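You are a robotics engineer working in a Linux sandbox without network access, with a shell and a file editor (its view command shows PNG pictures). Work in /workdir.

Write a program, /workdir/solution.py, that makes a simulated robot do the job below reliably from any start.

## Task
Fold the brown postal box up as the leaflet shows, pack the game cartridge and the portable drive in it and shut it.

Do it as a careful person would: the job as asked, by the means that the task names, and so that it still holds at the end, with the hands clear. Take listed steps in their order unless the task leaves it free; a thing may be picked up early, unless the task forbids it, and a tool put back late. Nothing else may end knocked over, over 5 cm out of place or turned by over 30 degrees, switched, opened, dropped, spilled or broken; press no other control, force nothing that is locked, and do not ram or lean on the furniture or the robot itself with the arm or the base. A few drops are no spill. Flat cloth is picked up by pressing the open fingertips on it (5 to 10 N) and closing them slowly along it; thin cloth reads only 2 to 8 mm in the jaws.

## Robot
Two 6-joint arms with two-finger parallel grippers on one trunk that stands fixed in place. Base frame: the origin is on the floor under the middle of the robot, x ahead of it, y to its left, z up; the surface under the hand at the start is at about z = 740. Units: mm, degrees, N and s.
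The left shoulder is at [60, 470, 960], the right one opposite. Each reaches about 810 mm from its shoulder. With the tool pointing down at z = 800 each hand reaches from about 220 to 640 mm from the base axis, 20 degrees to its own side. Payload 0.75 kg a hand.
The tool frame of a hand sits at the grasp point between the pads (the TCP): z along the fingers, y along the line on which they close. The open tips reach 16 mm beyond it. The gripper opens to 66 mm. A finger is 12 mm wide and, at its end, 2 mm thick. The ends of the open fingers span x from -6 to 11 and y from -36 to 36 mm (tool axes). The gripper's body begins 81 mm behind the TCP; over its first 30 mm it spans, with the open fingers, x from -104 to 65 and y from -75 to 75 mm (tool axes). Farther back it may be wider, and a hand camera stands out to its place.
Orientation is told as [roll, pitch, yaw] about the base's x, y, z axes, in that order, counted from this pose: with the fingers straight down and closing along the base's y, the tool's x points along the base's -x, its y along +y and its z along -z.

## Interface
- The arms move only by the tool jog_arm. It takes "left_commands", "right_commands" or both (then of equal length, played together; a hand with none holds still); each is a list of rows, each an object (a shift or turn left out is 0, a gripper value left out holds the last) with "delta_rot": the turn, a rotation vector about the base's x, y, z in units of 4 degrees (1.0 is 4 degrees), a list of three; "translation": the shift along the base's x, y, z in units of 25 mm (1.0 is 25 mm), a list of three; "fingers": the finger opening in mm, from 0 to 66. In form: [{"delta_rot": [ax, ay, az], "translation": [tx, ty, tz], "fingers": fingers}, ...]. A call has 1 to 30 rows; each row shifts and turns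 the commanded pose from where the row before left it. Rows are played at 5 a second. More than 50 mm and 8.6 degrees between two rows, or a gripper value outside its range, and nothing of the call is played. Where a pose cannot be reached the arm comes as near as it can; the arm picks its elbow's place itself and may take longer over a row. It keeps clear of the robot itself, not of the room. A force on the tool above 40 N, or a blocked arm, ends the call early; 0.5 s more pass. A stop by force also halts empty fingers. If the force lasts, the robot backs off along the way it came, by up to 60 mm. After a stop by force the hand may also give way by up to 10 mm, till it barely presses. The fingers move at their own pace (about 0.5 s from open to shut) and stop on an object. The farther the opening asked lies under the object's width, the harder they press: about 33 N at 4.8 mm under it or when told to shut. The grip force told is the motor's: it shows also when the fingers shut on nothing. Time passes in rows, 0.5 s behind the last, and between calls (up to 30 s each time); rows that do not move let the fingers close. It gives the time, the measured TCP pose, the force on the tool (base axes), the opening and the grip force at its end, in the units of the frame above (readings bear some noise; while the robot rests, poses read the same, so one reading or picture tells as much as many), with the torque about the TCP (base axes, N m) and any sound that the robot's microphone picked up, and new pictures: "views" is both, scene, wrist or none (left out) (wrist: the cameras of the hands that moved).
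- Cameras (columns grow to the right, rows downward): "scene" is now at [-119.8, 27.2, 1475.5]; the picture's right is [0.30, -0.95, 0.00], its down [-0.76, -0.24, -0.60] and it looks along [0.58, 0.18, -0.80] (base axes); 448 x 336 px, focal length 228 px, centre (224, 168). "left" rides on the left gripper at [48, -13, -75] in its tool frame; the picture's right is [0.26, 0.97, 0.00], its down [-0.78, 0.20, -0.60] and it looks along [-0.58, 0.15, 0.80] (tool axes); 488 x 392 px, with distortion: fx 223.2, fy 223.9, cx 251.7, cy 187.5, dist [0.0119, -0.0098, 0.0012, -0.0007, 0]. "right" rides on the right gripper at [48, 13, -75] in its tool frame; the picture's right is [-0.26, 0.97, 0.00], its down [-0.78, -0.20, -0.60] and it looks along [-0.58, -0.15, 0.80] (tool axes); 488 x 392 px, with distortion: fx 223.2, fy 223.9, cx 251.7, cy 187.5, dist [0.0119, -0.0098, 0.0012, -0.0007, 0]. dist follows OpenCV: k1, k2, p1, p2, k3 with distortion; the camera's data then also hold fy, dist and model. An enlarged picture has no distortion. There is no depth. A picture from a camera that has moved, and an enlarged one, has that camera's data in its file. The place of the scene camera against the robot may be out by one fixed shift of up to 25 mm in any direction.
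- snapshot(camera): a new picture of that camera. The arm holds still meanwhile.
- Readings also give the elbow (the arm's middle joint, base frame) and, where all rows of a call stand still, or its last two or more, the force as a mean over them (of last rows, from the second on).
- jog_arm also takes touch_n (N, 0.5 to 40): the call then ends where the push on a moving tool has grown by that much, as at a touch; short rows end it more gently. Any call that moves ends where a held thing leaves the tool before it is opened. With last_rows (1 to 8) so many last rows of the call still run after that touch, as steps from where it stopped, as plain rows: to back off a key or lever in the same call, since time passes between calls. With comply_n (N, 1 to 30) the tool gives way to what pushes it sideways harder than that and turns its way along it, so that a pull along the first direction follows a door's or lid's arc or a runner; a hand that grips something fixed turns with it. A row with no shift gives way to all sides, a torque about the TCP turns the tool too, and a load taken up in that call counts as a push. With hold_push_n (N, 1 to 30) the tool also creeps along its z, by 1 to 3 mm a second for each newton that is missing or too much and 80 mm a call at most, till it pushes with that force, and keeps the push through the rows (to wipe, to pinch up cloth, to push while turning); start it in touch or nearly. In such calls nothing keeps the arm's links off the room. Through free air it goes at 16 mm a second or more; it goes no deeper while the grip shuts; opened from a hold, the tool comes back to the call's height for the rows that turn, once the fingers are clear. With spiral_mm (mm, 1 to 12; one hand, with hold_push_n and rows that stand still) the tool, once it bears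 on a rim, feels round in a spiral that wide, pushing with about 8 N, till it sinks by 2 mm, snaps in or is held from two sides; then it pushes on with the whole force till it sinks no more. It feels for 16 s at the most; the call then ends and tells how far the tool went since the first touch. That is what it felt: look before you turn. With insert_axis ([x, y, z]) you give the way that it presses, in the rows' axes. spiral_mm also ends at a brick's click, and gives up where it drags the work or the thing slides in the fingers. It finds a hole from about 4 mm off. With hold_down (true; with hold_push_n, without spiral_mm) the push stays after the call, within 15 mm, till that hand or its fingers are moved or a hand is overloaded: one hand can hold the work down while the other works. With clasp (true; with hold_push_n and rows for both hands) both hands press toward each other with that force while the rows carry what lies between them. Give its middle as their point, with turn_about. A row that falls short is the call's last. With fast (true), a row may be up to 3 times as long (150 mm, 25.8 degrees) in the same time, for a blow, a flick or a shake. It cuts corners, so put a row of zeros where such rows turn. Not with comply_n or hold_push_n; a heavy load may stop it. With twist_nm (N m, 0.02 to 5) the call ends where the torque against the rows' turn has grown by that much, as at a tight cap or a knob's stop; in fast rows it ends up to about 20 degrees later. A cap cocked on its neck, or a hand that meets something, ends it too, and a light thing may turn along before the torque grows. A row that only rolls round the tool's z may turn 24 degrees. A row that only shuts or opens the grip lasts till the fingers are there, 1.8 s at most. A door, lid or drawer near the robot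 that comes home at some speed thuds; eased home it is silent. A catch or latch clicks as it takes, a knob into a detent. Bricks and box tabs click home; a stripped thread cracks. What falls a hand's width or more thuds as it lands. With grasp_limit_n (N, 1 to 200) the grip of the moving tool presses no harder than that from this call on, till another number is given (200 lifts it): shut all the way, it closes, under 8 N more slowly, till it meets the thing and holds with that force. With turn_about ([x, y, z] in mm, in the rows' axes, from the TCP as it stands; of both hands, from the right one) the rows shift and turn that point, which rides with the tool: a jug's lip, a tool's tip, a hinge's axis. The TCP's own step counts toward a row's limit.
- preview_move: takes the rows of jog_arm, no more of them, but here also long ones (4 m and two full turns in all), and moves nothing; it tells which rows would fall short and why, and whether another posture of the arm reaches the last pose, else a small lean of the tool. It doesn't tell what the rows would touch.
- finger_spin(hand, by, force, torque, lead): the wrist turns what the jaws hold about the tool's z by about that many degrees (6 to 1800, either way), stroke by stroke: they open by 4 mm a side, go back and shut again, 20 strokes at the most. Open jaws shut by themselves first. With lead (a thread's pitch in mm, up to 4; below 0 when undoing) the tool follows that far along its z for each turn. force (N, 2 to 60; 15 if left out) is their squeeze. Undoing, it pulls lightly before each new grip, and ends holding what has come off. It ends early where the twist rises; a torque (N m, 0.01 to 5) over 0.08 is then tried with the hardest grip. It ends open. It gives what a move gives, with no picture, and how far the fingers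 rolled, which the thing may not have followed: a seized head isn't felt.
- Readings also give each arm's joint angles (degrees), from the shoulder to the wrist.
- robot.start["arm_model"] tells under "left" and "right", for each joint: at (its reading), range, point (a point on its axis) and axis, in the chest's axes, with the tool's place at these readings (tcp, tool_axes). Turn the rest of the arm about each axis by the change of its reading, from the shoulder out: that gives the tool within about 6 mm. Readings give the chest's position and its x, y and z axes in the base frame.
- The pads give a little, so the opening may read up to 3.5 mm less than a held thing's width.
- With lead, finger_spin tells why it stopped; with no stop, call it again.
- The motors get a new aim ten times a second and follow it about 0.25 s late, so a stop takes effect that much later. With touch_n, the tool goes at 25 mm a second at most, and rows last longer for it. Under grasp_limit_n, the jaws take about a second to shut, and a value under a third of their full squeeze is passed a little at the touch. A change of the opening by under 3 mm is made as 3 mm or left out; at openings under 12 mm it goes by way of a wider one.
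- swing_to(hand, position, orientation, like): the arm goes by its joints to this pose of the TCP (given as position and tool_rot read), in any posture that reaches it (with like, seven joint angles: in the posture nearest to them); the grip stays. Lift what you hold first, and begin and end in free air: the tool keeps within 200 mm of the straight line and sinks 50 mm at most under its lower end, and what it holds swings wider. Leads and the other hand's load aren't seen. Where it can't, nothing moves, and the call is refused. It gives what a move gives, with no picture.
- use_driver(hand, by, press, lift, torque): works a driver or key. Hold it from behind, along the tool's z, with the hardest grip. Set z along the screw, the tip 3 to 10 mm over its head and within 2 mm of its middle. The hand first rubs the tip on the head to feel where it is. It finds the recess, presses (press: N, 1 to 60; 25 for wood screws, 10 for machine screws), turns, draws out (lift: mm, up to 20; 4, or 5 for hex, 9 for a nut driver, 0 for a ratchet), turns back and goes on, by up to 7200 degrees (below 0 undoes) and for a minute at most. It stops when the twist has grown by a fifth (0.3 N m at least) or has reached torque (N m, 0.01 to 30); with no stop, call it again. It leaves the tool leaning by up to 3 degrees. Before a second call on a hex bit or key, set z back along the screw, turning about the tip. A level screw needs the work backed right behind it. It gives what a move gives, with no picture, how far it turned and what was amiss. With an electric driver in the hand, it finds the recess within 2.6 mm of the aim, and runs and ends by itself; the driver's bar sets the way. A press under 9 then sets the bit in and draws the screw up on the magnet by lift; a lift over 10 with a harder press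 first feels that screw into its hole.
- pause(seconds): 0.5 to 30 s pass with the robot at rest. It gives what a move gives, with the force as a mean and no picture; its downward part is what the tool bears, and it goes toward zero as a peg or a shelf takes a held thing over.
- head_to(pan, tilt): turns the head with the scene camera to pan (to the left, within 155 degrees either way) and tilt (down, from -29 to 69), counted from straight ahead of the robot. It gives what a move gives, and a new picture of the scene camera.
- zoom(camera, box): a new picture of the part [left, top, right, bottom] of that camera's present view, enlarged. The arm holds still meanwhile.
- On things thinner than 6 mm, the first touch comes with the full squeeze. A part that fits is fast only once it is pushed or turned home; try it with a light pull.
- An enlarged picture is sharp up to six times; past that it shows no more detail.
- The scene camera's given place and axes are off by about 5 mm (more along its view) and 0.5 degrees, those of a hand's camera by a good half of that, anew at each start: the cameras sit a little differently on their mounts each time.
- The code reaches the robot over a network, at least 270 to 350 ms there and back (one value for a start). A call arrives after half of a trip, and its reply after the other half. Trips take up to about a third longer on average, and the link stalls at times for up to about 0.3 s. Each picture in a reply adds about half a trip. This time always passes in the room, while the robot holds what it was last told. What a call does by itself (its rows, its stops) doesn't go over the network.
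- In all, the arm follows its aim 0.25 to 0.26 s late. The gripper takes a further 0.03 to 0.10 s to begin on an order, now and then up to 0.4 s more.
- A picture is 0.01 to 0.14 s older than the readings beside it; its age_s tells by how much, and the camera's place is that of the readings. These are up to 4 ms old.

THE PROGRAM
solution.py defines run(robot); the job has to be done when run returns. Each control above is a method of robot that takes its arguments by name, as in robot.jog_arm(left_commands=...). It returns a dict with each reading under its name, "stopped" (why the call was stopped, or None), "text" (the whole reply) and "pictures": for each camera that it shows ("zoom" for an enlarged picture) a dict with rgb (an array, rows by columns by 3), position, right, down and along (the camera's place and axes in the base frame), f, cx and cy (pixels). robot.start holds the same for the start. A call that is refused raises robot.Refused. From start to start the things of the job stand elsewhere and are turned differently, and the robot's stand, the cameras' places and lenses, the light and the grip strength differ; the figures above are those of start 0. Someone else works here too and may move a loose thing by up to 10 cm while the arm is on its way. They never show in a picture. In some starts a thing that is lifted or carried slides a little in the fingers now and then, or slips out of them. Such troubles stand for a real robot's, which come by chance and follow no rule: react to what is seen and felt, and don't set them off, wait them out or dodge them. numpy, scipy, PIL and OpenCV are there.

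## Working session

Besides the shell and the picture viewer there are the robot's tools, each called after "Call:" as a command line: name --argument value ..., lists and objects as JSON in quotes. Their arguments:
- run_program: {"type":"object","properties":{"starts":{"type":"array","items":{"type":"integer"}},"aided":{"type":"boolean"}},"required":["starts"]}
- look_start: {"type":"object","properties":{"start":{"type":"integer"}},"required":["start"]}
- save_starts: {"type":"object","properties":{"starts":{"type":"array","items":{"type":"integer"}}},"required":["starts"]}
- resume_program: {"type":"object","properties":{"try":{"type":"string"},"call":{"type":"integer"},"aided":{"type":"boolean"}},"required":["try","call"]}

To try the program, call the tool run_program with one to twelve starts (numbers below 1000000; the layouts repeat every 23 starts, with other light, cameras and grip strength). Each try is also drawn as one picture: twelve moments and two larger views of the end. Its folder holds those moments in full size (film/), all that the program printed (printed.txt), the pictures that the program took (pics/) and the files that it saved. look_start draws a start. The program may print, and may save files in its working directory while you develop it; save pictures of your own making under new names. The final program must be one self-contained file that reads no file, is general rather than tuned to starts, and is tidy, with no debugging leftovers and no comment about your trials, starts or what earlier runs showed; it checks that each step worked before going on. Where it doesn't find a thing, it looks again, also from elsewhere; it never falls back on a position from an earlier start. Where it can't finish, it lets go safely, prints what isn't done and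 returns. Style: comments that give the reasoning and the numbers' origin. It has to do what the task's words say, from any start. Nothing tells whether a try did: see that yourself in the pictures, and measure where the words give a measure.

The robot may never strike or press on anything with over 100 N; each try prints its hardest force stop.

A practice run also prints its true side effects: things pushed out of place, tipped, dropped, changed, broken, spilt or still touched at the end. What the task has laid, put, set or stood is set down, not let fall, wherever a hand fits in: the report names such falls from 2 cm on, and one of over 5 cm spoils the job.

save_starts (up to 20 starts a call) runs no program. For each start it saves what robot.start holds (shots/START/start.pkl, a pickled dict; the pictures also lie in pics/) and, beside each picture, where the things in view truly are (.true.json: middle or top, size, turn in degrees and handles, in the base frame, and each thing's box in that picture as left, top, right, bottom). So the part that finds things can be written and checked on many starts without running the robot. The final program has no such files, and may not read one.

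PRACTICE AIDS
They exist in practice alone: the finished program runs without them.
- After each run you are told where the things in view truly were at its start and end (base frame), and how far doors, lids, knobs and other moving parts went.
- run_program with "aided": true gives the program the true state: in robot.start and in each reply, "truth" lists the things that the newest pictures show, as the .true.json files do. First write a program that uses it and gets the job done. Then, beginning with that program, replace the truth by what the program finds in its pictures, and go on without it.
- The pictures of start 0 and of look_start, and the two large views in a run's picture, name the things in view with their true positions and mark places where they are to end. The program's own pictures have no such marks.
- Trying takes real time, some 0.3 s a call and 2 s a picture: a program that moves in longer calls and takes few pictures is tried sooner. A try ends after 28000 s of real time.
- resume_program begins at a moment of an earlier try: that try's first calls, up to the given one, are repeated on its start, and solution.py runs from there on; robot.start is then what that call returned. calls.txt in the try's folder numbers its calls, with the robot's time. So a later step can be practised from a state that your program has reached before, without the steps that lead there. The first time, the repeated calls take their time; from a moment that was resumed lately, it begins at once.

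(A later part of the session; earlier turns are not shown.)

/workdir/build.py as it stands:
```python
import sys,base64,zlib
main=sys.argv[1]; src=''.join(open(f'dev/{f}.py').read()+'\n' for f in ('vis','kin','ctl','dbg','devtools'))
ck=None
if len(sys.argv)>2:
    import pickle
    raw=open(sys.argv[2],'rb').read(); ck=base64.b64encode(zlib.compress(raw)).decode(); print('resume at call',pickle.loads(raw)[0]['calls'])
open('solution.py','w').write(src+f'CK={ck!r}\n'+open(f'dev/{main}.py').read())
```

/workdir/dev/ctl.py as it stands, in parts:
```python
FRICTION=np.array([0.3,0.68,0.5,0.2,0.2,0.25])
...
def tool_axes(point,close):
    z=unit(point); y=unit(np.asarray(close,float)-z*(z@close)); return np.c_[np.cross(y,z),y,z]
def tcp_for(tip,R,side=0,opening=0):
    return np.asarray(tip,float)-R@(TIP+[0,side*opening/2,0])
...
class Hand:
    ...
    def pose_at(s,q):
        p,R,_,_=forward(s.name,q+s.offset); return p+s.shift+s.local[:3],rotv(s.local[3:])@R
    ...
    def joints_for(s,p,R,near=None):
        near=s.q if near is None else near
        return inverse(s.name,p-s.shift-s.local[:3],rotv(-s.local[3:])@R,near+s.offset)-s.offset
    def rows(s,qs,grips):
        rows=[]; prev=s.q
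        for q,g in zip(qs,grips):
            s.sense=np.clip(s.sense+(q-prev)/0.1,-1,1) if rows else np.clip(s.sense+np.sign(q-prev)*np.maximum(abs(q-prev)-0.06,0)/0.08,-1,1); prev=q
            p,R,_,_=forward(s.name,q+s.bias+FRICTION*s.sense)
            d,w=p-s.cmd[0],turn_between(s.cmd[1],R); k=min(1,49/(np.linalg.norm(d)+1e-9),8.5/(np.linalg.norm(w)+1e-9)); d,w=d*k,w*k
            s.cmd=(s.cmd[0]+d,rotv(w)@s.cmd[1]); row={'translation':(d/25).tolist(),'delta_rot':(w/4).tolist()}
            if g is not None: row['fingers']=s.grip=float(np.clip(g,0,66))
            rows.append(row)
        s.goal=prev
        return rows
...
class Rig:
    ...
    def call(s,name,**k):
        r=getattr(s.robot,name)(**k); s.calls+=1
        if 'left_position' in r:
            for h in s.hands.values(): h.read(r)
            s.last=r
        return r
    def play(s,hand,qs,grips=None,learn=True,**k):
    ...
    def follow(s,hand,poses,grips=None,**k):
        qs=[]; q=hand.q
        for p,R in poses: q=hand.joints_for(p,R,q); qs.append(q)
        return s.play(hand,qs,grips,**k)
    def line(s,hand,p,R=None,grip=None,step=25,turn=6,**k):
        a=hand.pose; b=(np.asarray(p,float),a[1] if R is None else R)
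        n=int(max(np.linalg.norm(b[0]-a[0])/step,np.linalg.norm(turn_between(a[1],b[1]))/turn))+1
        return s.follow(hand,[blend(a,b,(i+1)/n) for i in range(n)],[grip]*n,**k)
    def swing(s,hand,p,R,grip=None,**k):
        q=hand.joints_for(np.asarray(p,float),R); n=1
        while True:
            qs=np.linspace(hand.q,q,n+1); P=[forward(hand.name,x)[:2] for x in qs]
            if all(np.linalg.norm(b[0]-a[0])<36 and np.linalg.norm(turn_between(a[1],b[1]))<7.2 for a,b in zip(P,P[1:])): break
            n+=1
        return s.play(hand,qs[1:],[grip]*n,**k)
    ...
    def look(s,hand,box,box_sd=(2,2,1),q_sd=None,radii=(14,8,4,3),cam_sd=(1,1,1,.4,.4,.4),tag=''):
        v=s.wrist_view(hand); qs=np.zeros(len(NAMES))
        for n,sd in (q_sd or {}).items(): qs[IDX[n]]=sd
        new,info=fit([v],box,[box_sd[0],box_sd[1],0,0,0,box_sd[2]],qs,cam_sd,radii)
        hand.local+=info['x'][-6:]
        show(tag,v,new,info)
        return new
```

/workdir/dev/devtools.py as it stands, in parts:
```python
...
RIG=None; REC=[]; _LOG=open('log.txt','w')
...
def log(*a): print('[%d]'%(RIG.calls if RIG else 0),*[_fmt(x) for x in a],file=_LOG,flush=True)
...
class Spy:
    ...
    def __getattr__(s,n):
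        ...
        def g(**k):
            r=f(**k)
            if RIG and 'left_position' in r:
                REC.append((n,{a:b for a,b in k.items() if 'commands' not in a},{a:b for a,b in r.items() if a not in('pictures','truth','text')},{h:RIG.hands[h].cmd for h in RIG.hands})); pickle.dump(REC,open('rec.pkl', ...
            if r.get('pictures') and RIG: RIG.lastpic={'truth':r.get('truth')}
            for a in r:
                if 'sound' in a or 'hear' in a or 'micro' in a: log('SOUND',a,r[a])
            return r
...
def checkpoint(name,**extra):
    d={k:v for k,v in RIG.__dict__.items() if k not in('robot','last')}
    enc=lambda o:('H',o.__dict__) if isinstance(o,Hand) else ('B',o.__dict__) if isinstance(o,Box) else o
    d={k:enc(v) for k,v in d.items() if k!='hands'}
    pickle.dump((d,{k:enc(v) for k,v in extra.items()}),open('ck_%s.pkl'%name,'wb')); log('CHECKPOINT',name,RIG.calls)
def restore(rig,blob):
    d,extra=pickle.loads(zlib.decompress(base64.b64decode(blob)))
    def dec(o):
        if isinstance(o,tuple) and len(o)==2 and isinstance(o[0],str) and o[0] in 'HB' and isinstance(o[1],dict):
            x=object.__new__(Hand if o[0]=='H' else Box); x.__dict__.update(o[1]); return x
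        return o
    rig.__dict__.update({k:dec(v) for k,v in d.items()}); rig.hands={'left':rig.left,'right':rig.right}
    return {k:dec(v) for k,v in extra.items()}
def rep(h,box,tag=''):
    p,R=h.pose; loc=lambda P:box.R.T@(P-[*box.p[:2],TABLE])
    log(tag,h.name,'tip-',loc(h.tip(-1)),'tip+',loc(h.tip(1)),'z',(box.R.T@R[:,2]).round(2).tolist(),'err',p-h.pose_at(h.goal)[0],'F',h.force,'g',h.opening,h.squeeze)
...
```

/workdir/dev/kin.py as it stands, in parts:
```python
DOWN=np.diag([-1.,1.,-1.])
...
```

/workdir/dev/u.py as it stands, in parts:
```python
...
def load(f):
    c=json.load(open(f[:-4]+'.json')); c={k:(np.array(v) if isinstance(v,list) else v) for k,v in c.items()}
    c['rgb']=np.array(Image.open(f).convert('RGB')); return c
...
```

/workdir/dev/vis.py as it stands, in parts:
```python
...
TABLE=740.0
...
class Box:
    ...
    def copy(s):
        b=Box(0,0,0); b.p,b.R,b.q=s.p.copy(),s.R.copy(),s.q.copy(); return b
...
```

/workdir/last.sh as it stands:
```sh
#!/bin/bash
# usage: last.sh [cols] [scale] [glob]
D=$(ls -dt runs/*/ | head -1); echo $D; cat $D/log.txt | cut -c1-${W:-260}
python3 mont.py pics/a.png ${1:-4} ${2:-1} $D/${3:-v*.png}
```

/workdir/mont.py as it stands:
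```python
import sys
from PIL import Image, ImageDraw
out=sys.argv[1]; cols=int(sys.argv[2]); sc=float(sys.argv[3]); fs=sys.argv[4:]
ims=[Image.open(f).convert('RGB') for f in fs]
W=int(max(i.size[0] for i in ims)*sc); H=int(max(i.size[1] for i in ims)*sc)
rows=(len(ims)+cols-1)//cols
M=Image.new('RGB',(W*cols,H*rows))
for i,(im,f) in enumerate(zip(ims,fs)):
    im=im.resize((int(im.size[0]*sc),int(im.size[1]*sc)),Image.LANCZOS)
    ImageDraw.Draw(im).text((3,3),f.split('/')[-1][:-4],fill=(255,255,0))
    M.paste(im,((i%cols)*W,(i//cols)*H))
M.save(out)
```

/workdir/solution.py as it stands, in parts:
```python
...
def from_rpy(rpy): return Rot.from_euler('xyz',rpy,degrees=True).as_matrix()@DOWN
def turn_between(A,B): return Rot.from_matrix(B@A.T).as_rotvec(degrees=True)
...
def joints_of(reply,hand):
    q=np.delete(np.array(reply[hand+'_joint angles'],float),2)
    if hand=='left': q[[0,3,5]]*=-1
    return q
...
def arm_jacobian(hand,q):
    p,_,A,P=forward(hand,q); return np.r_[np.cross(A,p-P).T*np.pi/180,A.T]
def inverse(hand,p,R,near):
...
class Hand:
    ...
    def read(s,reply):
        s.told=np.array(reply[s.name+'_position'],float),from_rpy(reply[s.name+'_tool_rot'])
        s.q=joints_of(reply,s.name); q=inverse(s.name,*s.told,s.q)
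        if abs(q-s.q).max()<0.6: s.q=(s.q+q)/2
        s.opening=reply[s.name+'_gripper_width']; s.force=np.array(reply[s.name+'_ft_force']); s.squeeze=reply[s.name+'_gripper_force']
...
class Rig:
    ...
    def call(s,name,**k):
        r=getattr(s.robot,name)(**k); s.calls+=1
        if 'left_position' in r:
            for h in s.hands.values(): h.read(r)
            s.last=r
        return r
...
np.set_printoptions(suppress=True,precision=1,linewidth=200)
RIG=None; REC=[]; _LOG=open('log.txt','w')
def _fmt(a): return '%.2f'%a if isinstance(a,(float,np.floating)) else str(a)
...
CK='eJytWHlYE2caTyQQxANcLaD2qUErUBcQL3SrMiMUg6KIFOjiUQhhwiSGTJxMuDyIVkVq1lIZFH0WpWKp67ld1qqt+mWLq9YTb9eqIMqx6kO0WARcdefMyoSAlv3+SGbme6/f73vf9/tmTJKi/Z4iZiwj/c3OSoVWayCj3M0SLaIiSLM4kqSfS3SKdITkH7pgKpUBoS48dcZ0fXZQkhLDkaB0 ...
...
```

View /workdir/pics/a.png

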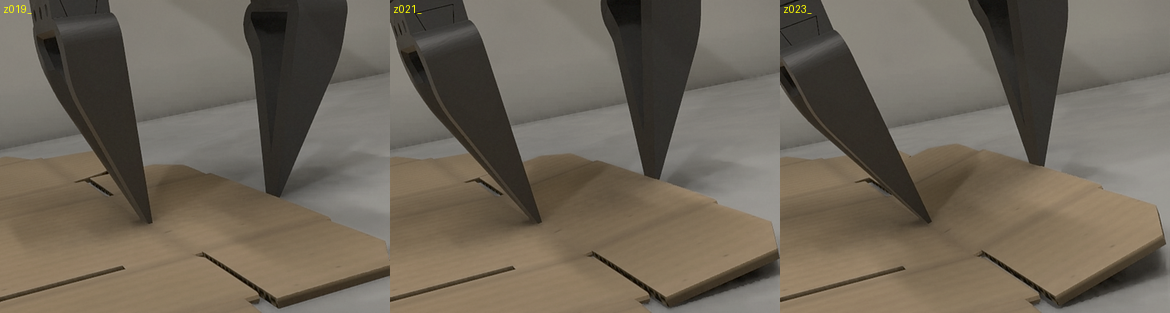

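```bash
cd /workdir && cat > t.py <<'E'
exec(open('solution.py').read().replace("open('log.txt','w')","open('/dev/null','w')"))
import glob
D=[];T=[]
for f in sorted(glob.glob('runs/01[3-7]*/rec.pkl')):
    for n,k,r,cmd in pickle.load(open(f,'rb')):
        if n!='jog_arm' or r['stopped']: continue
        q=joints_of(r,'left'); p,R=np.array(r['left_position']),from_rpy(r['left_tool_rot']); q=inverse('left',p,R,q); qc=inverse('left',*cmd['left'],q)
        J=arm_jacobian('left',q); tau=(J[:3].T@np.array(r['left_ft_force'])*180/np.pi/1000+J[3:].T@np.array(r['left_ft_torque']))
        D.append(q-qc); T.append(tau)
D,T=np.array(D),np.array(T); np.set_printoptions(precision=2)
for j in range(6):
    A=np.c_[D[:,j],np.ones(len(D))]; c=np.linalg.lstsq(A,T[:,j],rcond=None)[0]; print(j,'Nm/deg',c,'Nm/rad',c[0]*57.3,'res',np.std(T[:,j]-A@c),'range',D[:,j].min(),D[:,j].max())
print(np.c_[D,T][::2])
E
python3 t.py
```

```text
0 Nm/deg [ 1.12 -0.68] Nm/rad 63.95566108076553 res 0.344400348454679 range -0.02156333823106138 1.280191244379722
1 Nm/deg [ 4.5  -0.79] Nm/rad 257.9642987447768 res 1.9216920700495383 range -2.439133115924591 0.4333322825079051
2 Nm/deg [ 5.05 -0.1 ] Nm/rad 289.2559989183918 res 1.0020617237571077 range -1.5863376534117606 0.7207608810824695
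3 Nm/deg [-0.02  0.  ] Nm/rad -1.2088837982293958 res 0.1428485084507852 range -6.876351789513876 1.139348606881299
4 Nm/deg [0.03 0.75] Nm/rad 1.4550192207413872 res 1.2175211851199628 range -2.0348087201162173 2.5658394872900203
5 Nm/deg [0.01 0.03] Nm/rad 0.6802202480073579 res 0.0660929041469141 range 0.19933867215073064 7.695639045649756
[[  0.2    0.16   0.51  -0.97   0.61   0.78  -0.67   1.1    3.93  -0.09   2.44   0.  ]
 [  0.77  -0.04   0.72  -1.48   0.63   1.9    0.42   1.15   4.09   0.21   2.57   0.06]
 [  0.85  -1.87  -0.65  -1.36   1.6    1.78   0.5  -10.85  -5.64   0.1    0.48   0.15]
 [  1.24  -1.2   -0.39   1.1   -1.86   0.2    0.21  -3.65  -3.03   0.35   1.12   0.07]
 [  1.28   0.43  -0.24   0.04  -2.03   1.26   0.08   1.67  -1.63   0.16  -0.08  -0.03]
 [  0.33   0.13   0.45  -1.22   0.4    1.03  -0.22   0.06   1.98  -0.     1.46  -0.03]
 [  0.2    0.16   0.51  -0.97   0.61   0.78  -0.67   1.1    3.93  -0.09   2.44   0.  ]
 [  0.3    0.22   0.39  -1.15   0.5    0.96  -0.91   0.21   1.96  -0.24   1.36  -0.06]
 [  0.23  -0.07   0.6   -1.42   0.58   1.71  -0.69   0.18   2.6   -0.19   1.86   0.03]
 [  0.6   -1.99  -0.68  -1.37   1.37   1.36   0.12  -8.09  -1.89   0.05   1.68   0.09]
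 [  0.68  -1.94  -0.69  -2.06   1.98   2.1   -0.15 -10.77  -3.95  -0.1    1.04   0.01]
 [  0.51  -1.96  -0.58  -2.13   2.28   2.31   0.07 -10.68  -4.15   0.07   0.94   0.08]
 [  0.52  -1.93  -0.72  -2.6    2.32   2.91  -0.04 -10.4   -3.51   0.11   0.91   0.07]
 [  0.76  -2.04  -1.1   -1.41   1.4    1.53   0.46 -10.89  -6.64   0.08  -0.28   0.14]
 [  0.64  -2.1   -0.87  -1.6    1.88   1.74   0.67 -11.21  -4.81   0.19   0.66   0.1 ]
 [  0.7   -2.13  -0.94  -2.13   2.11   2.39   0.17 -11.    -5.05   0.22   0.26   0.13]
 [  1.16  -2.23  -0.83  -6.88   1.24   7.35   0.28 -11.06  -3.74   0.26   0.47   0.07]
 [  0.85  -2.44   0.03  -6.81  -0.28   7.7    0.58  -6.86   2.03  -0.04   1.53   0.16]
 [  1.    -1.99  -1.39  -1.14   0.24   1.14   1.15 -11.25  -9.21   0.15  -2.24   0.01]
 [  1.25  -0.42  -1.59  -2.91   0.99   3.48   0.63  -5.34  -6.2    0.21  -2.13  -0.02]]
```

```bash
cd /workdir && cat > t.py <<'E'
exec(open('solution.py').read().replace("open('log.txt','w')","open('/dev/null','w')"))
import glob
for f in sorted(glob.glob('runs/016*/rec.pkl')):
    for n,k,r,cmd in pickle.load(open(f,'rb')):
        if n!='jog_arm' or r['stopped']: continue
        q=joints_of(r,'left'); p,R=np.array(r['left_position']),from_rpy(r['left_tool_rot']); q=inverse('left',p,R,q); qc=inverse('left',*cmd['left'],q)
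        print(q,q-qc,p-cmd['left'][0],turn_between(cmd['left'][1],R),r['left_ft_force'],r['left_ft_torque'])
print(r.keys())
E
python3 t.py
```

```text
[-21.   42.5  85.3  -2.8  51.2  69.4] [ 0.5 -1.9 -1.1 -1.7  2.6  1.9] [ 5.1 -2.2 20.4] [-1.4  0.1 -0.4] [1.9, -0.7, 26.2] [0.44, 1.52, -0.26]
[-21.3  41.   88.1  -2.6  48.6  68.6] [ 0.8 -2.  -1.1 -1.4  1.4  1.5] [10.6 -1.5 21.4] [-1.6 -1.3  0.1] [6.2, -1.1, 22.3] [0.32, 1.09, -0.18]
[-21.6  39.6  90.6  -1.8  45.1  67.8] [ 0.9 -2.  -1.3 -1.8  1.5  1.9] [11.5 -1.1 21.4] [-1.8 -1.2  0.2] [6.1, -0.8, 22.6] [0.25, 1.08, -0.12]
[-22.4  37.9  94.    0.1  41.3  65.9] [ 0.6 -2.1 -0.9 -1.6  1.9  1.7] [ 7.3 -1.2 20.2] [-1.3 -0.6  0. ] [-1.0, 2.2, 26.1] [0.22, 0.91, -0.12]
[-23.   36.5  96.8   1.9  37.4  64. ] [ 0.7 -2.1 -1.  -1.8  2.1  2. ] [ 7.4 -0.8 20.2] [-1.2 -0.5  0. ] [-0.2, 0.8, 26.8] [0.36, 1.25, -0.1]
[-23.8  34.7 100.6   5.3  31.9  60.5] [ 0.7 -2.1 -0.9 -2.1  2.1  2.4] [ 7.3 -0.3 19.8] [-1.  -0.4  0.1] [-0.7, 0.9, 26.1] [0.39, 1.16, -0.1]
[-24.6  32.8 105.1  10.4  25.1  55.1] [ 1.  -2.1 -1.  -3.8  1.9  4.2] [ 7.9  0.5 19.1] [-1.2 -0.4  0.1] [-1.9, 1.7, 26.9] [0.44, 1.06, 0.03]
[-26.   30.8 111.   25.7  16.2  39. ] [ 1.2 -2.2 -0.8 -6.9  1.2  7.3] [ 9.2  2.  18.8] [-1.2 -0.6  0.3] [-5.6, 2.7, 28.8] [0.65, 1.12, 0.14]
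[-28.2  29.5 117.2  70.5  10.8  -7.4] [ 1.1 -2.4 -0.5 -5.8 -0.3  6. ] [10.9  1.2 19.5] [-1.4 -1.5  0.6] [-7.8, 2.7, 21.1] [0.69, 0.63, 0.16]
[-27.8  29.8 115.2  64.8  11.4   0.1] [ 0.9 -2.4  0.  -6.8 -0.3  7.7] [ 5.8  1.8 17.4] [-0.8 -0.8 -0.2] [-16.1, 8.5, 23.3] [0.3, 0.71, -0.07]
dict_keys(['stopped', 'time', 'left_position', 'left_tool_rot', 'left_ft_force', 'left_mean force', 'left_ft_torque', 'left_gripper_width', 'left_gripper_force', 'left_joint angles', 'left_elbow', 'right_position', 'right_tool_rot', 'right_ft_force', 'right_mean force', 'right_ft_torque', 'right_gripper_width', 'right_gripper_force', 'right_joint angles', 'right_elbow', "left joints allow a turn about the tool's z of", 'chest position', 'chest axes', 'head pan, tilt'])
```

```bash
cd /workdir && python3 - <<'E'
s=open('dev/ctl.py').read()
s=s.replace("""        for p,R in poses: q=hand.joints_for(p,R,q); qs.append(q)
""","""        for p,R,*push in poses:
            q=hand.joints_for(p,R,q); qs.append(q+hand.spring(q,*push) if push else q)
""")
s=s.replace("""    def rows(s,qs,grips):""","""    def spring(s,q,force,at):
        J=arm_jacobian(s.name,q+s.offset); F=np.asarray(force,float)
        return (J[:3].T@F*180/np.pi+J[3:].T@np.cross(at-s.pose_at(q)[0],F))/1000/STIFFNESS
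    def rows(s,qs,grips):""")
s=s.replace("TIP=","STIFFNESS=np.array([0.9,4.6,4.2,0.18,0.65,0.18])\nTIP=",1)
open('dev/ctl.py','w').write(s)
E
cat > dev/p1.py <<'E'
def run(robot):
    global RIG
    robot=Spy(robot); RIG=rig=Rig(robot)
    box=restore(rig,CK)['box']; L,Rt=rig.left,rig.right
    name='side-'; up=np.array([0,0,1.])
    def pose(ua,za,lean,g,F=None):
        u=-box.R[:,0]; o=box.p+u*86.5; o[2]=TABLE
        R=tool_axes(-up*np.cos(np.radians(lean))+u*np.sin(np.radians(lean)),-u); A=o+u*ua+up*za
        return (tcp_for(A,R,1,g),R)+(() if F is None else (u*F[0]+up*F[1],A))
    def see(tag,sd=10):
        return rig.look(L,box,box_sd=(4,4,1),tag=tag,q_sd={name:sd},radii=(40,25,14,8,4,3))
    rig.swing(L,*pose(-8,80,-6,62),grip=62)
    for top,S,N in ((25,9,18),(45,9,18)):
        rig.line(L,*pose(-8,20,-6,62),grip=62); box=see('above'); rep(L,box)
        rig.follow(L,[pose(-8,z,-6,62) for z in (15,11,8,6)]+[pose(u,6,-6,62,(0,-2)) for u in (-10,-13,-16,-19)],learn=False); box=see('drag',2); rep(L,box,'drag')
        d=48.1-62
        rig.follow(L,[pose(d,z,a,62,(-f/5,-f)) for z,a,f in ((4.5,-4.5,N/3),(3,-3,N*.7),(2.5,-2.5,N))],learn=False); rep(L,box,'press')
        lean=np.linspace(-2.5,top,int(top/4)+2)[1:]
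        try: rig.follow(L,[pose(d,2.5,-2.5,62,(-N/5,-N))]*3+[pose(d,2.5,a,62-a/15,(-N/5,-N)) for a in lean],[58]*4+[45]*(len(lean)-1),learn=False,grasp_limit_n=S)
        except Halted as e: log(e)
        rep(L,box,'lean'); box[name]=top*1.25; box=see('lean')
        rig.follow(L,[pose(d,2.5,top,66,(0,-5))]*4,[66]*4,learn=False,grasp_limit_n=200); rep(L,box,'open'); box[name]=10; box=see('open',20)
        rig.line(L,*pose(d,50,top,66)); box=see('up')
        rig.call('pause',seconds=10); box=see('wait')
    checkpoint('end',box=box)
E
python3 build.py p1 runs/010_start20/ck_cal.pkl
```

```text
resume at call 9
```

Call:
resume_program --try "runs/010_start20" --call 9 --aided true

```text
start 20: the program crashed; ended at 38 s after 9 calls; force stops 1, the hardest at 40 N; side effects: none; picture: runs/018_start20/film.png
truly, at the start (base frame, mm): brown postal box middle [403.0, 299.0, 741.0], turned 0.0 degrees; game cartridge middle [425.0, 71.0, 748.0], turned 82.0 degrees; brown postal box inside top [403.0, 301.0, 743.0], turned 0.0 degrees; portable drive middle [379.0, -37.0, 748.0], turned 175.0 degrees; video lead middle [310.0, -130.0, 743.0]; brown postal box inner wall middle [402.0, 156.0, 741.0], turned to 0.0 degrees (shut 90.0, open 0.0); brown postal box back wall middle [403.0, 387.0, 741.0], turned to -0.0 degrees (shut 90.0, open 0.0); brown postal box left front ear middle [292.0, 209.0, 741.0], turned to -0.0 degrees (shut 90.0, open 0.0); brown postal box lid middle [404.0, 470.0, 741.0], turned to -0.0 degrees (shut 90.0, open 0.0); brown postal box left back ear middle [293.0, 387.0, 741.0], turned to 0.0 degrees (shut 90.0, open 0.0); brown postal box left lid wing middle [304.0, 473.0, 741.0], turned to 0.0 degrees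 (shut 90.0, open 0.0); brown postal box wall top middle [402.0, 183.0, 741.0], turned to -0.0 degrees (shut 90.0, open 0.0); video plug middle [430.0, -102.0, 745.0], turned -90.0 degrees; brown postal box front wall middle [403.0, 211.0, 741.0], turned to -0.0 degrees (shut 90.0, open 0.0); brown postal box left side middle [292.0, 299.0, 741.0], turned to -0.0 degrees (shut 90.0, open 0.0); brown postal box lid flap middle [404.0, 549.0, 741.0], turned to 0.0 degrees (shut 90.0, open 0.0)
truly, at the end (base frame, mm): brown postal box middle [409.0, 299.0, 741.0], turned 0.0 degrees; game cartridge middle [425.0, 71.0, 748.0], turned 82.0 degrees; brown postal box inside top [409.0, 300.0, 743.0], turned 0.0 degrees; portable drive middle [379.0, -37.0, 748.0], turned 175.0 degrees; brown postal box left side middle [298.0, 299.0, 742.0], turned to 0.5 degrees (shut 90.0, open 0.0); brown postal box left front ear middle [298.0, 209.0, 742.0], turned to 0.5 degrees (shut 90.0, open 0.0); brown postal box left back ear middle [299.0, 387.0, 742.0], turned to 0.5 degrees (shut 90.0, open 0.0); brown postal box front wall middle [409.0, 210.0, 742.0], turned to 0.3 degrees (shut 90.0, open 0.0); brown postal box back wall middle [409.0, 387.0, 742.0], turned to 0.1 degrees (shut 90.0, open 0.0); brown postal box wall top middle [408.0, 183.0, 742.0], turned to -0.0 degrees (shut 90.0, open 0.0); brown postal box inner wall middle [408.0, 156.0, 742.0], turned to -0.0 degrees (shut 90.0, open 0.0); brown postal box left lid wing middle [310.0, 473.0, 742.0], turned to -0.0 degrees (shut 90.0, open 0.0); brown postal box lid middle [410.0, 470.0, 742.0], turned to -0.1 degrees (shut 90.0, open 0.0); brown postal box right side middle [520.0, 298.0, 742.0], turned to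 0.1 degrees (shut 90.0, open 0.0); brown postal box right front ear middle [519.0, 208.0, 742.0], turned to 0.1 degrees (shut 90.0, open 0.0); brown postal box right lid wing middle [509.0, 472.0, 742.0], turned to -0.0 degrees (shut 90.0, open 0.0)
truly, parts that move: brown postal box inner wall turns from 90 (shut) to 0 (open) degrees: 0 at the start, 0 to 0 on the way, -0 at the end; brown postal box back wall turns from 90 (shut) to 0 (open) degrees: -0 at the start, -0 to 0.1 on the way, 0.1 at the end; brown postal box left front ear turns from 90 (shut) to 0 (open) degrees: -0 at the start, -0 to 0.5 on the way, 0.5 at the end; brown postal box lid turns from 90 (shut) to 0 (open) degrees: -0 at the start, -0.1 to -0 on the way, -0.1 at the end; brown postal box left back ear turns from 90 (shut) to 0 (open) degrees: 0 at the start, 0 to 0.5 on the way, 0.5 at the end; brown postal box left lid wing turns from 90 (shut) to 0 (open) degrees: 0 at the start, 0 to 0 on the way, -0 at the end; brown postal box wall top turns from 90 (shut) to 0 (open) degrees: -0 at the start, -0 to -0 on the way, -0 at the end; brown postal box front wall turns from 90 (shut) to 0 (open) degrees: -0 at the start, -0 to 0.3 on the way, 0.3 at the end
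Traceback (most recent call last):
  File "solution.py", line 477, in run
    rig.follow(L,[pose(d,2.5,top,66,(0,-5))]*4,[66]*4,learn=False,grasp_limit_n=200); rep(L,box,'open'); box[name]=10; box=see('open',20)
    ~~~~~~~~~~^^^^^^^^^^^^^^^^^^^^^^^^^^^^^^^^^^^^^^^^^^^^^^^^^^^^^^^^^^^^^^^^^^^^^^
  File "solution.py", line 344, in follow
    return s.play(hand,qs,grips,**k)
           ~~~~~~^^^^^^^^^^^^^^^^^^^
  File "solution.py", line 337, in play
    hand.cmd=hand.told; hand.sense[:]=0; raise Halted(trouble)
                                         ^^^^^^^^^^^^^^^^^^^^^
<run_path>.Halted: stopped in row 2 (left hand): the force on the tool passed its limit at 40 N (the readings are from after the stop); the commanded pose is now the measured one
```

```bash
cd /workdir && ./last.sh 6 0.55
```

```text
runs/018_start20/
[12] see above 171 0.98 [402.  299.1] -0.38 side-=1 cam [ 0.1 -0.  -0.3  0.3  0.   0. ] | T box=[403, 299, 741],0,tilt0
[12]  left tip- [-141.8   -1.4   15.7] tip+ [-80.1  -1.4  21.5] z [0.09, -0.02, -1.0] err [-2.5 -0.9  2.2] F [ 2.9 -0.2  3.8] g 61.90 0.00
[14] see drag 163 0.99 [402.3 299.4] -0.42  cam [-0.  -0.   0.3  0.1 -0.   0. ] | T box=[403, 299, 741],0,tilt0
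[14] drag left tip- [-144.1   -1.3    0.3] tip+ [-80.2  -2.4   4.8] z [0.07, 0.01, -1.0] err [-11.7  -2.4   0.4] F [-16.7   6.7  16.9] g 64.00 4.00
[15] press left tip- [-139.8   -1.7    1. ] tip+ [-80.1  -2.3   2.6] z [0.03, -0.01, -1.0] err [-3.  -8.5  6.8] F [-16.    5.1  27.4] g 59.70 0.10
[16] lean left tip- [-117.4   -0.5   19.8] tip+ [-79.3  -1.9   3.1] z [-0.4, 0.02, -0.92] err [ -7.5 -11.    6.7] F [-13.   -0.4  21. ] g 41.60 0.10
[17] see lean 120 0.51 [402.7 300.4] -0.03 side-=30 cam [-0.  -0.1  0.2 -0.1  0.  -0.1] | T box=[404, 299, 741],0,tilt0
```

```bash
cd /workdir && cat > dev/p1.py <<'E'
def run(robot):
    global RIG
    robot=Spy(robot); RIG=rig=Rig(robot)
    box=restore(rig,CK)['box']; L,Rt=rig.left,rig.right
    name='side-'; up=np.array([0,0,1.])
    def pose(ua,za,lean,g,F=None,share=0):
        u=-box.R[:,0]; o=box.p+u*86.5; o[2]=TABLE
        R=tool_axes(-up*np.cos(np.radians(lean))+u*np.sin(np.radians(lean)),-u); A=o+u*ua+up*za
        return (tcp_for(A,R,1,g),R)+(() if F is None else (u*F[0]+up*F[1],A-R[:,1]*g*share))
    def see(tag,sd=10):
        return rig.look(L,box,box_sd=(4,4,1),tag=tag,q_sd={name:sd},radii=(40,25,14,8,4,3))
    rig.swing(L,*pose(-8,80,-3,62),grip=62)
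    for top,S,N in ((25,9,16),(45,9,16)):
      try:
        d=48.1+2-62
        rig.line(L,*pose(d,22,-3,62),grip=62); box=see('above'); rep(L,box)
        for z in (14,9,6): rig.line(L,*pose(d,z,-3,62),step=3); rep(L,box)
        rig.follow(L,[pose(d,z,-2.5,62,(0,-f),0.35) for z,f in ((4,0),(2.5,2),(2.5,N/2),(2.5,N))],learn=False); rep(L,box,'press')
        rig.follow(L,[pose(d,2.5,-2.5,60,(0,-N),0.3)]*4,[55]*4,learn=False,grasp_limit_n=S); rep(L,box,'close')
        lean=np.linspace(-2.5,top,int(top/4)+2)[1:]
        try: rig.follow(L,[pose(d,2.5,a,60-a/15,(-N/5,-N)) for a in lean],[45]*len(lean),learn=False)
        except Halted as e: log(e)
        rep(L,box,'lean'); box[name]=top*1.25; box=see('lean'); g=L.opening
        gs=np.linspace(g,66,5)[1:]
        rig.follow(L,[pose(d,2.5,top,x,(0,-4)) for x in gs],gs,learn=False,grasp_limit_n=200); rep(L,box,'open'); box[name]=10; box=see('open',20)
      except Halted as e: log(e)
      rig.line(L,*pose(d,50,top,66)); box=see('up')
      rig.call('pause',seconds=10); box=see('wait')
    checkpoint('end',box=box)
E
python3 build.py p1 runs/010_start20/ck_cal.pkl
```

```text
resume at call 9
```

Call:
resume_program --try "runs/010_start20" --call 9 --aided true

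```text
start 20: the program ran to its end; ended at 84 s after 31 calls; force stops 1, the hardest at 40 N; side effects: none; picture: runs/019_start20/film.png
truly, at the start (base frame, mm): brown postal box middle [403.0, 299.0, 741.0], turned 0.0 degrees; game cartridge middle [425.0, 71.0, 748.0], turned 82.0 degrees; brown postal box inside top [403.0, 301.0, 743.0], turned 0.0 degrees; portable drive middle [379.0, -37.0, 748.0], turned 175.0 degrees; video lead middle [310.0, -130.0, 743.0]; brown postal box inner wall middle [402.0, 156.0, 741.0], turned to 0.0 degrees (shut 90.0, open 0.0); brown postal box back wall middle [403.0, 387.0, 741.0], turned to -0.0 degrees (shut 90.0, open 0.0); brown postal box left front ear middle [292.0, 209.0, 741.0], turned to -0.0 degrees (shut 90.0, open 0.0); brown postal box lid middle [404.0, 470.0, 741.0], turned to -0.0 degrees (shut 90.0, open 0.0); brown postal box left back ear middle [293.0, 387.0, 741.0], turned to 0.0 degrees (shut 90.0, open 0.0); brown postal box left lid wing middle [304.0, 473.0, 741.0], turned to 0.0 degrees (shut 90.0, open 0.0); brown postal box wall top middle [402.0, 183.0, 741.0], turned to -0.0 degrees (shut 90.0, open 0.0); video plug middle [430.0, -102.0, 745.0], turned -90.0 degrees; brown postal box front wall middle [403.0, 211.0, 741.0], turned to -0.0 degrees (shut 90.0, open 0.0); brown postal box left side middle [292.0, 299.0, 741.0], turned to -0.0 degrees (shut 90.0, open 0.0); brown postal box lid flap middle [404.0, 549.0, 741.0], turned to 0.0 degrees (shut 90.0, open 0.0)
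truly, at the end (base frame, mm): brown postal box middle [422.0, 299.0, 741.0], turned -1.0 degrees; game cartridge middle [425.0, 71.0, 748.0], turned 82.0 degrees; brown postal box inside top [422.0, 301.0, 743.0], turned -1.0 degrees; portable drive middle [379.0, -37.0, 748.0], turned 175.0 degrees; brown postal box left side middle [314.0, 302.0, 753.0], turned to 27.6 degrees (shut 90.0, open 0.0); brown postal box left front ear middle [312.0, 212.0, 753.0], turned to -0.0 degrees (shut 90.0, open 0.0); brown postal box left back ear middle [316.0, 389.0, 753.0], turned to 0.1 degrees (shut 90.0, open 0.0); brown postal box front wall middle [420.0, 211.0, 742.0], turned to 0.4 degrees (shut 90.0, open 0.0); brown postal box back wall middle [424.0, 387.0, 742.0], turned to 0.0 degrees (shut 90.0, open 0.0); brown postal box wall top middle [419.0, 183.0, 742.0], turned to -0.0 degrees (shut 90.0, open 0.0); brown postal box inner wall middle [419.0, 157.0, 742.0], turned to -0.0 degrees (shut 90.0, open 0.0); brown postal box left lid wing middle [326.0, 475.0, 742.0], turned to 0.1 degrees (shut 90.0, open 0.0); brown postal box lid middle [426.0, 470.0, 742.0], turned to -0.0 degrees (shut 90.0, open 0.0); brown postal box right side middle [533.0, 297.0, 742.0], turned to 0.1 degrees (shut 90.0, open 0.0); brown postal box right front ear middle [530.0, 207.0, 742.0], turned to 0.2 degrees (shut 90.0, open 0.0); brown postal box right lid wing middle [526.0, 471.0, 742.0], turned to 0.0 degrees (shut 90.0, open 0.0)
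truly, parts that move: brown postal box inner wall turns from 90 (shut) to 0 (open) degrees: 0 at the start, 0 to 0 on the way, -0 at the end; brown postal box back wall turns from 90 (shut) to 0 (open) degrees: -0 at the start, -0 to 0.2 on the way, 0 at the end; brown postal box left front ear turns from 90 (shut) to 0 (open) degrees: -0 at the start, -0 to -0 on the way, -0 at the end; brown postal box lid turns from 90 (shut) to 0 (open) degrees: -0 at the start, -0.1 to -0 on the way, -0 at the end; brown postal box left back ear turns from 90 (shut) to 0 (open) degrees: 0 at the start, 0 to 0.1 on the way, 0.1 at the end; brown postal box left lid wing turns from 90 (shut) to 0 (open) degrees: 0 at the start, 0 to 0.1 on the way, 0.1 at the end; brown postal box wall top turns from 90 (shut) to 0 (open) degrees: -0 at the start, -0 to -0 on the way, -0 at the end; brown postal box front wall turns from 90 (shut) to 0 (open) degrees: -0 at the start, -0 to 0.5 on the way, 0.4 at the end
```

```bash
cd /workdir && ./last.sh 5 0.65
```

```text
runs/019_start20/
[12] see above 172 0.99 [402.3 298.7] -0.38  cam [ 0.   0.  -0.3  0.3  0.   0. ] | T box=[403, 299, 741],0,tilt0
[12]  left tip- [-138.5   -0.5   20.7] tip+ [-76.7  -0.4  23.4] z [0.04, -0.01, -1.0] err [-2.7 -0.4  2. ] F [2.4 0.2 3.6] g 61.90 0.00
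[13]  left tip- [-139.8   -1.9    9.9] tip+ [-77.9  -2.4  12.2] z [0.04, -0.01, -1.0] err [-3.1 -2.  -1.3] F [-4.7  5.9  3.2] g 61.90 0.10
[14]  left tip- [-135.2   -4.8    7. ] tip+ [-73.4  -5.4  10.5] z [0.06, -0.02, -1.0] err [ 1.2 -4.8  1.4] F [-0.6  0.4  3.6] g 61.90 0.00
[15]  left tip- [-138.5    0.2    2.2] tip+ [-76.6  -0.5   5. ] z [0.05, -0.0, -1.0] err [-1.9 -0.  -0.8] F [ 0.9 -1.   4.2] g 61.90 0.00
[16] press left tip- [-138.7    1.4    0.3] tip+ [-76.4   1.5   2.5] z [0.04, 0.0, -1.0] err [ 5.7 -3.8  6.4] F [ 1.6 -4.  15. ] g 62.30 0.30
[17] close left tip- [-135.5    1.8    0.3] tip+ [-77.8   1.8   2.4] z [0.04, -0.0, -1.0] err [ 5.9 -3.5  6.4] F [ 2.2 -2.  13.9] g 57.80 6.40
[18] lean left tip- [-125.4    3.6   25.2] tip+ [-74.7   2.5   2.6] z [-0.41, 0.04, -0.91] err [-7.2 -6.   8.3] F [-16.6   1.9  25.9] g 55.50 8.10
[19] see lean 143 0.99 [404.1 298.7] -1.52 side-=32 cam [-0.1 -0.   0.6 -0.1 -0.1  0.2] | T box=[404, 297, 741],-2,tilt0 left_side=31.9
[20] open left tip- [-134.8    1.3   30.9] tip+ [-75.6   1.1   4. ] z [-0.41, 0.02, -0.91] err [-0.7 -0.4  3.2] F [ 6.1 -5.2  0.9] g 65.00 0.00
[21] see open 172 1.00 [404.7 298.5] -1.54 side-=11 cam [-0.   0.   0.   0.1 -0.   0. ] | T box=[405, 298, 741],-2,tilt0 left_side=10.8
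[23] see up 180 0.97 [404.5 299.2] -1.53 side-=10 cam [ 0.  -0.   0.3  0.  -0.  -0. ] | T box=[405, 298, 741],-2,tilt0 left_side=10.8
[25] see wait 181 0.98 [404.5 299.1] -1.53 side-=10 cam [ 0.   0.   0.   0.1 -0.   0. ] | T box=[405, 298, 741],-2,tilt0 left_side=10.8
[27] see above 172 0.99 [403.8 298.7] -1.60 side-=11 cam [ 0.   0.  -0.1  0.1 -0.   0. ] | T box=[405, 298, 741],-2,tilt0 left_side=10.8
[27]  left tip- [-137.2    0.    21.7] tip+ [-75.7  -0.7  24.8] z [0.05, -0.01, -1.0] err [-1.7 -0.5  3. ] F [ 5.5 -4.2 -5.5] g 61.60 0.00
[28]  left tip- [-138.8    1.9    8.7] tip+ [-77.3   0.9  11.5] z [0.05, 0.0, -1.0] err [-2.4  1.4 -2.3] F [-2.9  3.5  3.5] g 61.60 0.00
[29]  left tip- [-133.4   -2.1    5.6] tip+ [-72.   -3.3   9.3] z [0.06, -0.01, -1.0] err [ 2.6 -2.6  0.1] F [-3.5  4.6  3.3] g 61.60 0.10
[30]  left tip- [-137.1   -0.3    2.7] tip+ [-75.6  -1.5   5.6] z [0.05, -0.0, -1.0] err [-0.8 -0.9 -0.3] F [ 2.8 -1.2  3.3] g 61.60 0.10
[31] press left tip- [-137.8   -0.7    0.6] tip+ [-76.7  -1.2   3.2] z [0.04, -0.0, -1.0] err [ 6.  -6.1  6.9] F [ 2.3 -2.7 24.7] g 61.20 0.20
[32] close left tip- [-133.5   -0.6    0.9] tip+ [-77.3  -1.1   3.4] z [0.04, -0.01, -1.0] err [ 7.  -6.   7.3] F [-1.4  0.5 17.5] g 56.20 2.10
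[33] stopped in row 12 (left hand): the force on the tool passed its limit at 40 N (the readings are from after the stop); the commanded pose is now the measured one
[33] lean left tip- [-113.2    1.1   34.4] tip+ [-77.5   0.2   5.5] z [-0.63, 0.07, -0.78] err [-13.4 -11.9  14.2] F [ 4.3 -3.3  1.6] g 46.00 3.00
[34] see lean 124 1.00 [411.1 298.2] -1.79 side-=49 cam [-0.5  0.   0.3  0.1  0.   0. ] | T box=[413, 297, 741],-3,tilt0 left_side=48.6
[35] open left tip- [-123.6    0.1   47.9] tip+ [-78.3   0.2   5.2] z [-0.68, 0.06, -0.73] err [-4.6 -2.7  4.6] F [ 3.  -3.3 11.1] g 62.30 0.10
[36] see open 152 0.99 [417.8 299.1] -1.03 side-=27 cam [-0.4 -0.1 -0.1  0.   0.1 -0.1] | T box=[420, 298, 741],-2,tilt0 left_side=27.6
[38] see up 175 0.94 [420.3 300.3] -0.95 side-=26 cam [-0.2 -0.1  0.1 -0.   0.1 -0. ] | T box=[422, 299, 741],-1,tilt0 left_side=27.6
[40] see wait 174 0.92 [419.5 300.3] -0.92 side-=27 cam [ 0.1 -0.  -0.1  0.   0.  -0. ] | T box=[422, 299, 741],-1,tilt0 left_side=27.6
[40] CHECKPOINT end 40
```

```bash
cd /workdir && cat > t.py <<'E'
exec(open('solution.py').read().replace("open('log.txt','w')","open('/dev/null','w')"))
np.set_printoptions(precision=2)
prev=None
for i,(n,k,r,cmd) in enumerate(pickle.load(open('runs/019_start20/rec.pkl','rb'))):
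    q0=joints_of(r,'left'); p,R=np.array(r['left_position']),from_rpy(r['left_tool_rot']); q=inverse('left',p,R,q0); qc=inverse('left',*cmd['left'],q)
    if prev is not None and (i<7 or 13<i<22): print(i+10,n[:3],'dq',q-prev,'c-q',qc-q, (q-q0))
    prev=q
E
python3 t.py
```

```text
11 jog dq [ -0.35  11.86   1.61   1.35 -12.53  -1.14] c-q [-1.2   1.13  0.02  2.64 -0.79 -3.29] [ 0.04 -0.02  0.13 -0.03 -0.2   0.05]
12 jog dq [-0.42  2.42 -0.23 -0.02 -1.69  0.11] c-q [-1.    0.65 -0.56  3.1  -1.03 -3.79] [ 0.02 -0.    0.1  -0.15  0.01  0.16]
13 jog dq [ 0.    0.6  -0.17  0.49 -1.73 -0.41] c-q [-0.82  0.9  -0.26  3.46 -0.42 -4.26] [ 0.02  0.    0.03 -0.16 -0.01  0.15]
14 jog dq [ 0.12  0.83  0.43  0.84 -0.22 -0.6 ] c-q [-0.72  0.82  0.05  3.42 -0.43 -4.39] [ 0.05 -0.07  0.17 -0.22 -0.13  0.15]
15 jog dq [ 0.33  0.57 -0.33 -0.37  0.41  0.  ] c-q [-0.53  2.02  0.55  2.47 -0.19 -3.46] [-0.02 -0.1   0.14 -0.09 -0.02  0.05]
16 jog dq [ 0.22  0.04 -0.03 -0.09 -0.16  0.4 ] c-q [-0.62  2.06  0.42  2.48  0.12 -3.7 ] [ 0.   -0.06  0.11 -0.08 -0.08  0.04]
24 jog dq [-0.04  0.55  0.22 -0.44  0.1   0.39] c-q [-1.09  0.81  0.41  3.59 -0.85 -4.64] [-0.02 -0.12  0.09 -0.17  0.05  0.08]
25 jog dq [ 0.11  0.51 -0.03 -0.57 -0.31 -0.07] c-q [-0.36  2.04  0.73  2.54 -0.02 -3.66] [-0.01 -0.    0.07  0.06 -0.06 -0.09]
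26 jog dq [ 0.37 -0.07  0.02 -0.44 -0.29  0.86] c-q [-0.61  2.19  0.55  3.22  0.42 -4.38] [ 0.06 -0.07  0.18 -0.18 -0.15  0.17]
27 jog dq [ 10.84  20.1  -33.2  -14.01  53.43  21.41] c-q [ 2.72  4.87 -3.94  2.25  1.15 -0.28] [ 0.   -0.08  0.08  0.01 -0.02 -0.02]
28 jog dq [ 0.83  2.24 -3.62 -0.79  5.68 -0.3 ] c-q [ 0.89  0.7  -0.29  0.52 -0.58 -0.47] [ 0.03 -0.14  0.16 -0.08 -0.04 -0.01]
29 jog dq [ 1.68 -5.26 -1.04  0.14  5.48 -2.29] c-q [ 0.45 -0.17 -1.26 -0.35  1.37 -0.26] [ 0.01 -0.1   0.22 -0.03 -0.06 -0.01]
30 pau dq [ 0.04 -0.24 -0.31 -0.08  0.19 -0.04] c-q [ 0.41  0.07 -0.95 -0.27  1.19 -0.21] [ 0.05 -0.13  0.11 -0.01 -0.07  0.05]
```

```bash
cd /workdir && sed -i "s/REC.append((n,{a:b for a,b in k.items() if 'commands' not in a},/REC.append((n,k,/" dev/devtools.py && cat > dev/p2.py <<'E'
def run(robot):
    global RIG
    robot=Spy(robot); RIG=rig=Rig(robot); L,Rt=rig.left,rig.right
    np.set_printoptions(precision=2)
    rig.swing(Rt,[350,-300,1050],DOWN)
    def cq(tag): log(tag,'q',L.q.round(0),'c-q',inverse('left',*L.cmd,L.q)-L.q,'F',L.force)
    def sync():
        p,R=L.cmd; rpy=Rot.from_matrix(R@DOWN.T).as_euler('xyz',degrees=True); q=L.q.copy(); q[[0,3,5]]*=-1
        t=rig.last['time']; r=rig.call('swing_to',hand='left',position=p.tolist(),orientation=rpy.tolist(),like=np.insert(q,2,0).tolist()); log(r['time']-t,r['stopped']); cq('sync')
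    log(robot.start['left_tool_rot'])
    global FRICTION; FRICTION=FRICTION*0
    sync()
    for rep_ in range(2):
        for p,rpy in (([400,300,850],[0,0,0]),([380,330,830],[0,25,90]),([420,280,840],[20,-15,-90]),([400,300,850],[0,0,0])):
            rig.swing(L,p,from_rpy(rpy),learn=False); cq('swing')
        sync()
    rng=np.random.default_rng(0)
    for p,rpy in (([400,300,800],[0,0,90]),([300,330,800],[0,30,90])):
        rig.swing(L,p,from_rpy(rpy),learn=False); c=L.goal.copy()
        for d in (2,.2,.2,-.3,-.3,-.3,-.3,-.3,-.3,-2,2):
            c=c+d*np.array([1,-1,1,1,1,1]); rig.play(L,[c],learn=False); cq('%.1f'%d)
        rig.call('pause',seconds=1); cq('pause'); rig.call('pause',seconds=3); cq('pause')
E
python3 build.py p2
```

```text
(no output)
```

Call:
run_program --starts '[20]'

```text
start 20: the program ran to its end; ended at 75 s after 40 calls; force stops 0; side effects: none; picture: runs/020_start20/film.png
truly, at the start (base frame, mm): brown postal box middle [403.0, 299.0, 741.0], turned 0.0 degrees; game cartridge middle [425.0, 71.0, 748.0], turned 82.0 degrees; brown postal box inside top [403.0, 301.0, 743.0], turned 0.0 degrees; portable drive middle [379.0, -37.0, 748.0], turned 175.0 degrees; video lead middle [310.0, -130.0, 743.0]; brown postal box inner wall middle [402.0, 156.0, 741.0], turned to 0.0 degrees (shut 90.0, open 0.0); brown postal box back wall middle [403.0, 387.0, 741.0], turned to -0.0 degrees (shut 90.0, open 0.0); brown postal box left front ear middle [292.0, 209.0, 741.0], turned to -0.0 degrees (shut 90.0, open 0.0); brown postal box lid middle [404.0, 470.0, 741.0], turned to -0.0 degrees (shut 90.0, open 0.0); brown postal box left back ear middle [293.0, 387.0, 741.0], turned to 0.0 degrees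 (shut 90.0, open 0.0); brown postal box left lid wing middle [304.0, 473.0, 741.0], turned to 0.0 degrees (shut 90.0, open 0.0); brown postal box wall top middle [402.0, 183.0, 741.0], turned to -0.0 degrees (shut 90.0, open 0.0); video plug middle [430.0, -102.0, 745.0], turned -90.0 degrees; brown postal box front wall middle [403.0, 211.0, 741.0], turned to -0.0 degrees (shut 90.0, open 0.0); brown postal box left side middle [292.0, 299.0, 741.0], turned to -0.0 degrees (shut 90.0, open 0.0); brown postal box lid flap middle [404.0, 549.0, 741.0], turned to 0.0 degrees (shut 90.0, open 0.0)
truly, at the end (base frame, mm): brown postal box middle [403.0, 299.0, 741.0], turned 0.0 degrees; game cartridge middle [425.0, 71.0, 748.0], turned 82.0 degrees; brown postal box inside top [403.0, 301.0, 743.0], turned 0.0 degrees; portable drive middle [379.0, -37.0, 748.0], turned 175.0 degrees; brown postal box left side middle [292.0, 299.0, 741.0], turned to -0.0 degrees (shut 90.0, open 0.0); brown postal box left back ear middle [293.0, 387.0, 741.0], turned to 0.0 degrees (shut 90.0, open 0.0); brown postal box left front ear middle [292.0, 209.0, 741.0], turned to -0.0 degrees (shut 90.0, open 0.0); brown postal box back wall middle [403.0, 387.0, 741.0], turned to -0.0 degrees (shut 90.0, open 0.0); brown postal box left lid wing middle [304.0, 473.0, 741.0], turned to 0.0 degrees (shut 90.0, open 0.0); brown postal box front wall middle [403.0, 211.0, 741.0], turned to -0.0 degrees (shut 90.0, open 0.0); brown postal box wall top middle [402.0, 183.0, 741.0], turned to -0.0 degrees (shut 90.0, open 0.0); brown postal box lid middle [404.0, 470.0, 741.0], turned to -0.0 degrees (shut 90.0, open 0.0); brown postal box inner wall middle [402.0, 156.0, 741.0], turned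 to 0.0 degrees (shut 90.0, open 0.0); brown postal box right side middle [514.0, 298.0, 741.0], turned to -0.0 degrees (shut 90.0, open 0.0); brown postal box right back ear middle [514.0, 386.0, 741.0], turned to 0.0 degrees (shut 90.0, open 0.0); brown postal box lid flap middle [404.0, 549.0, 741.0], turned to 0.0 degrees (shut 90.0, open 0.0)
truly, parts that move: brown postal box inner wall turns from 90 (shut) to 0 (open) degrees: 0 at the start, 0 to 0 on the way, 0 at the end; brown postal box back wall turns from 90 (shut) to 0 (open) degrees: -0 at the start, -0 to -0 on the way, -0 at the end; brown postal box left front ear turns from 90 (shut) to 0 (open) degrees: -0 at the start, -0 to -0 on the way, -0 at the end; brown postal box lid turns from 90 (shut) to 0 (open) degrees: -0 at the start, -0 to -0 on the way, -0 at the end; brown postal box left back ear turns from 90 (shut) to 0 (open) degrees: 0 at the start, 0 to 0 on the way, 0 at the end; brown postal box left lid wing turns from 90 (shut) to 0 (open) degrees: 0 at the start, 0 to 0 on the way, 0 at the end; brown postal box wall top turns from 90 (shut) to 0 (open) degrees: -0 at the start, -0 to -0 on the way, -0 at the end; brown postal box front wall turns from 90 (shut) to 0 (open) degrees: -0 at the start, -0 to -0 on the way, -0 at the end
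```

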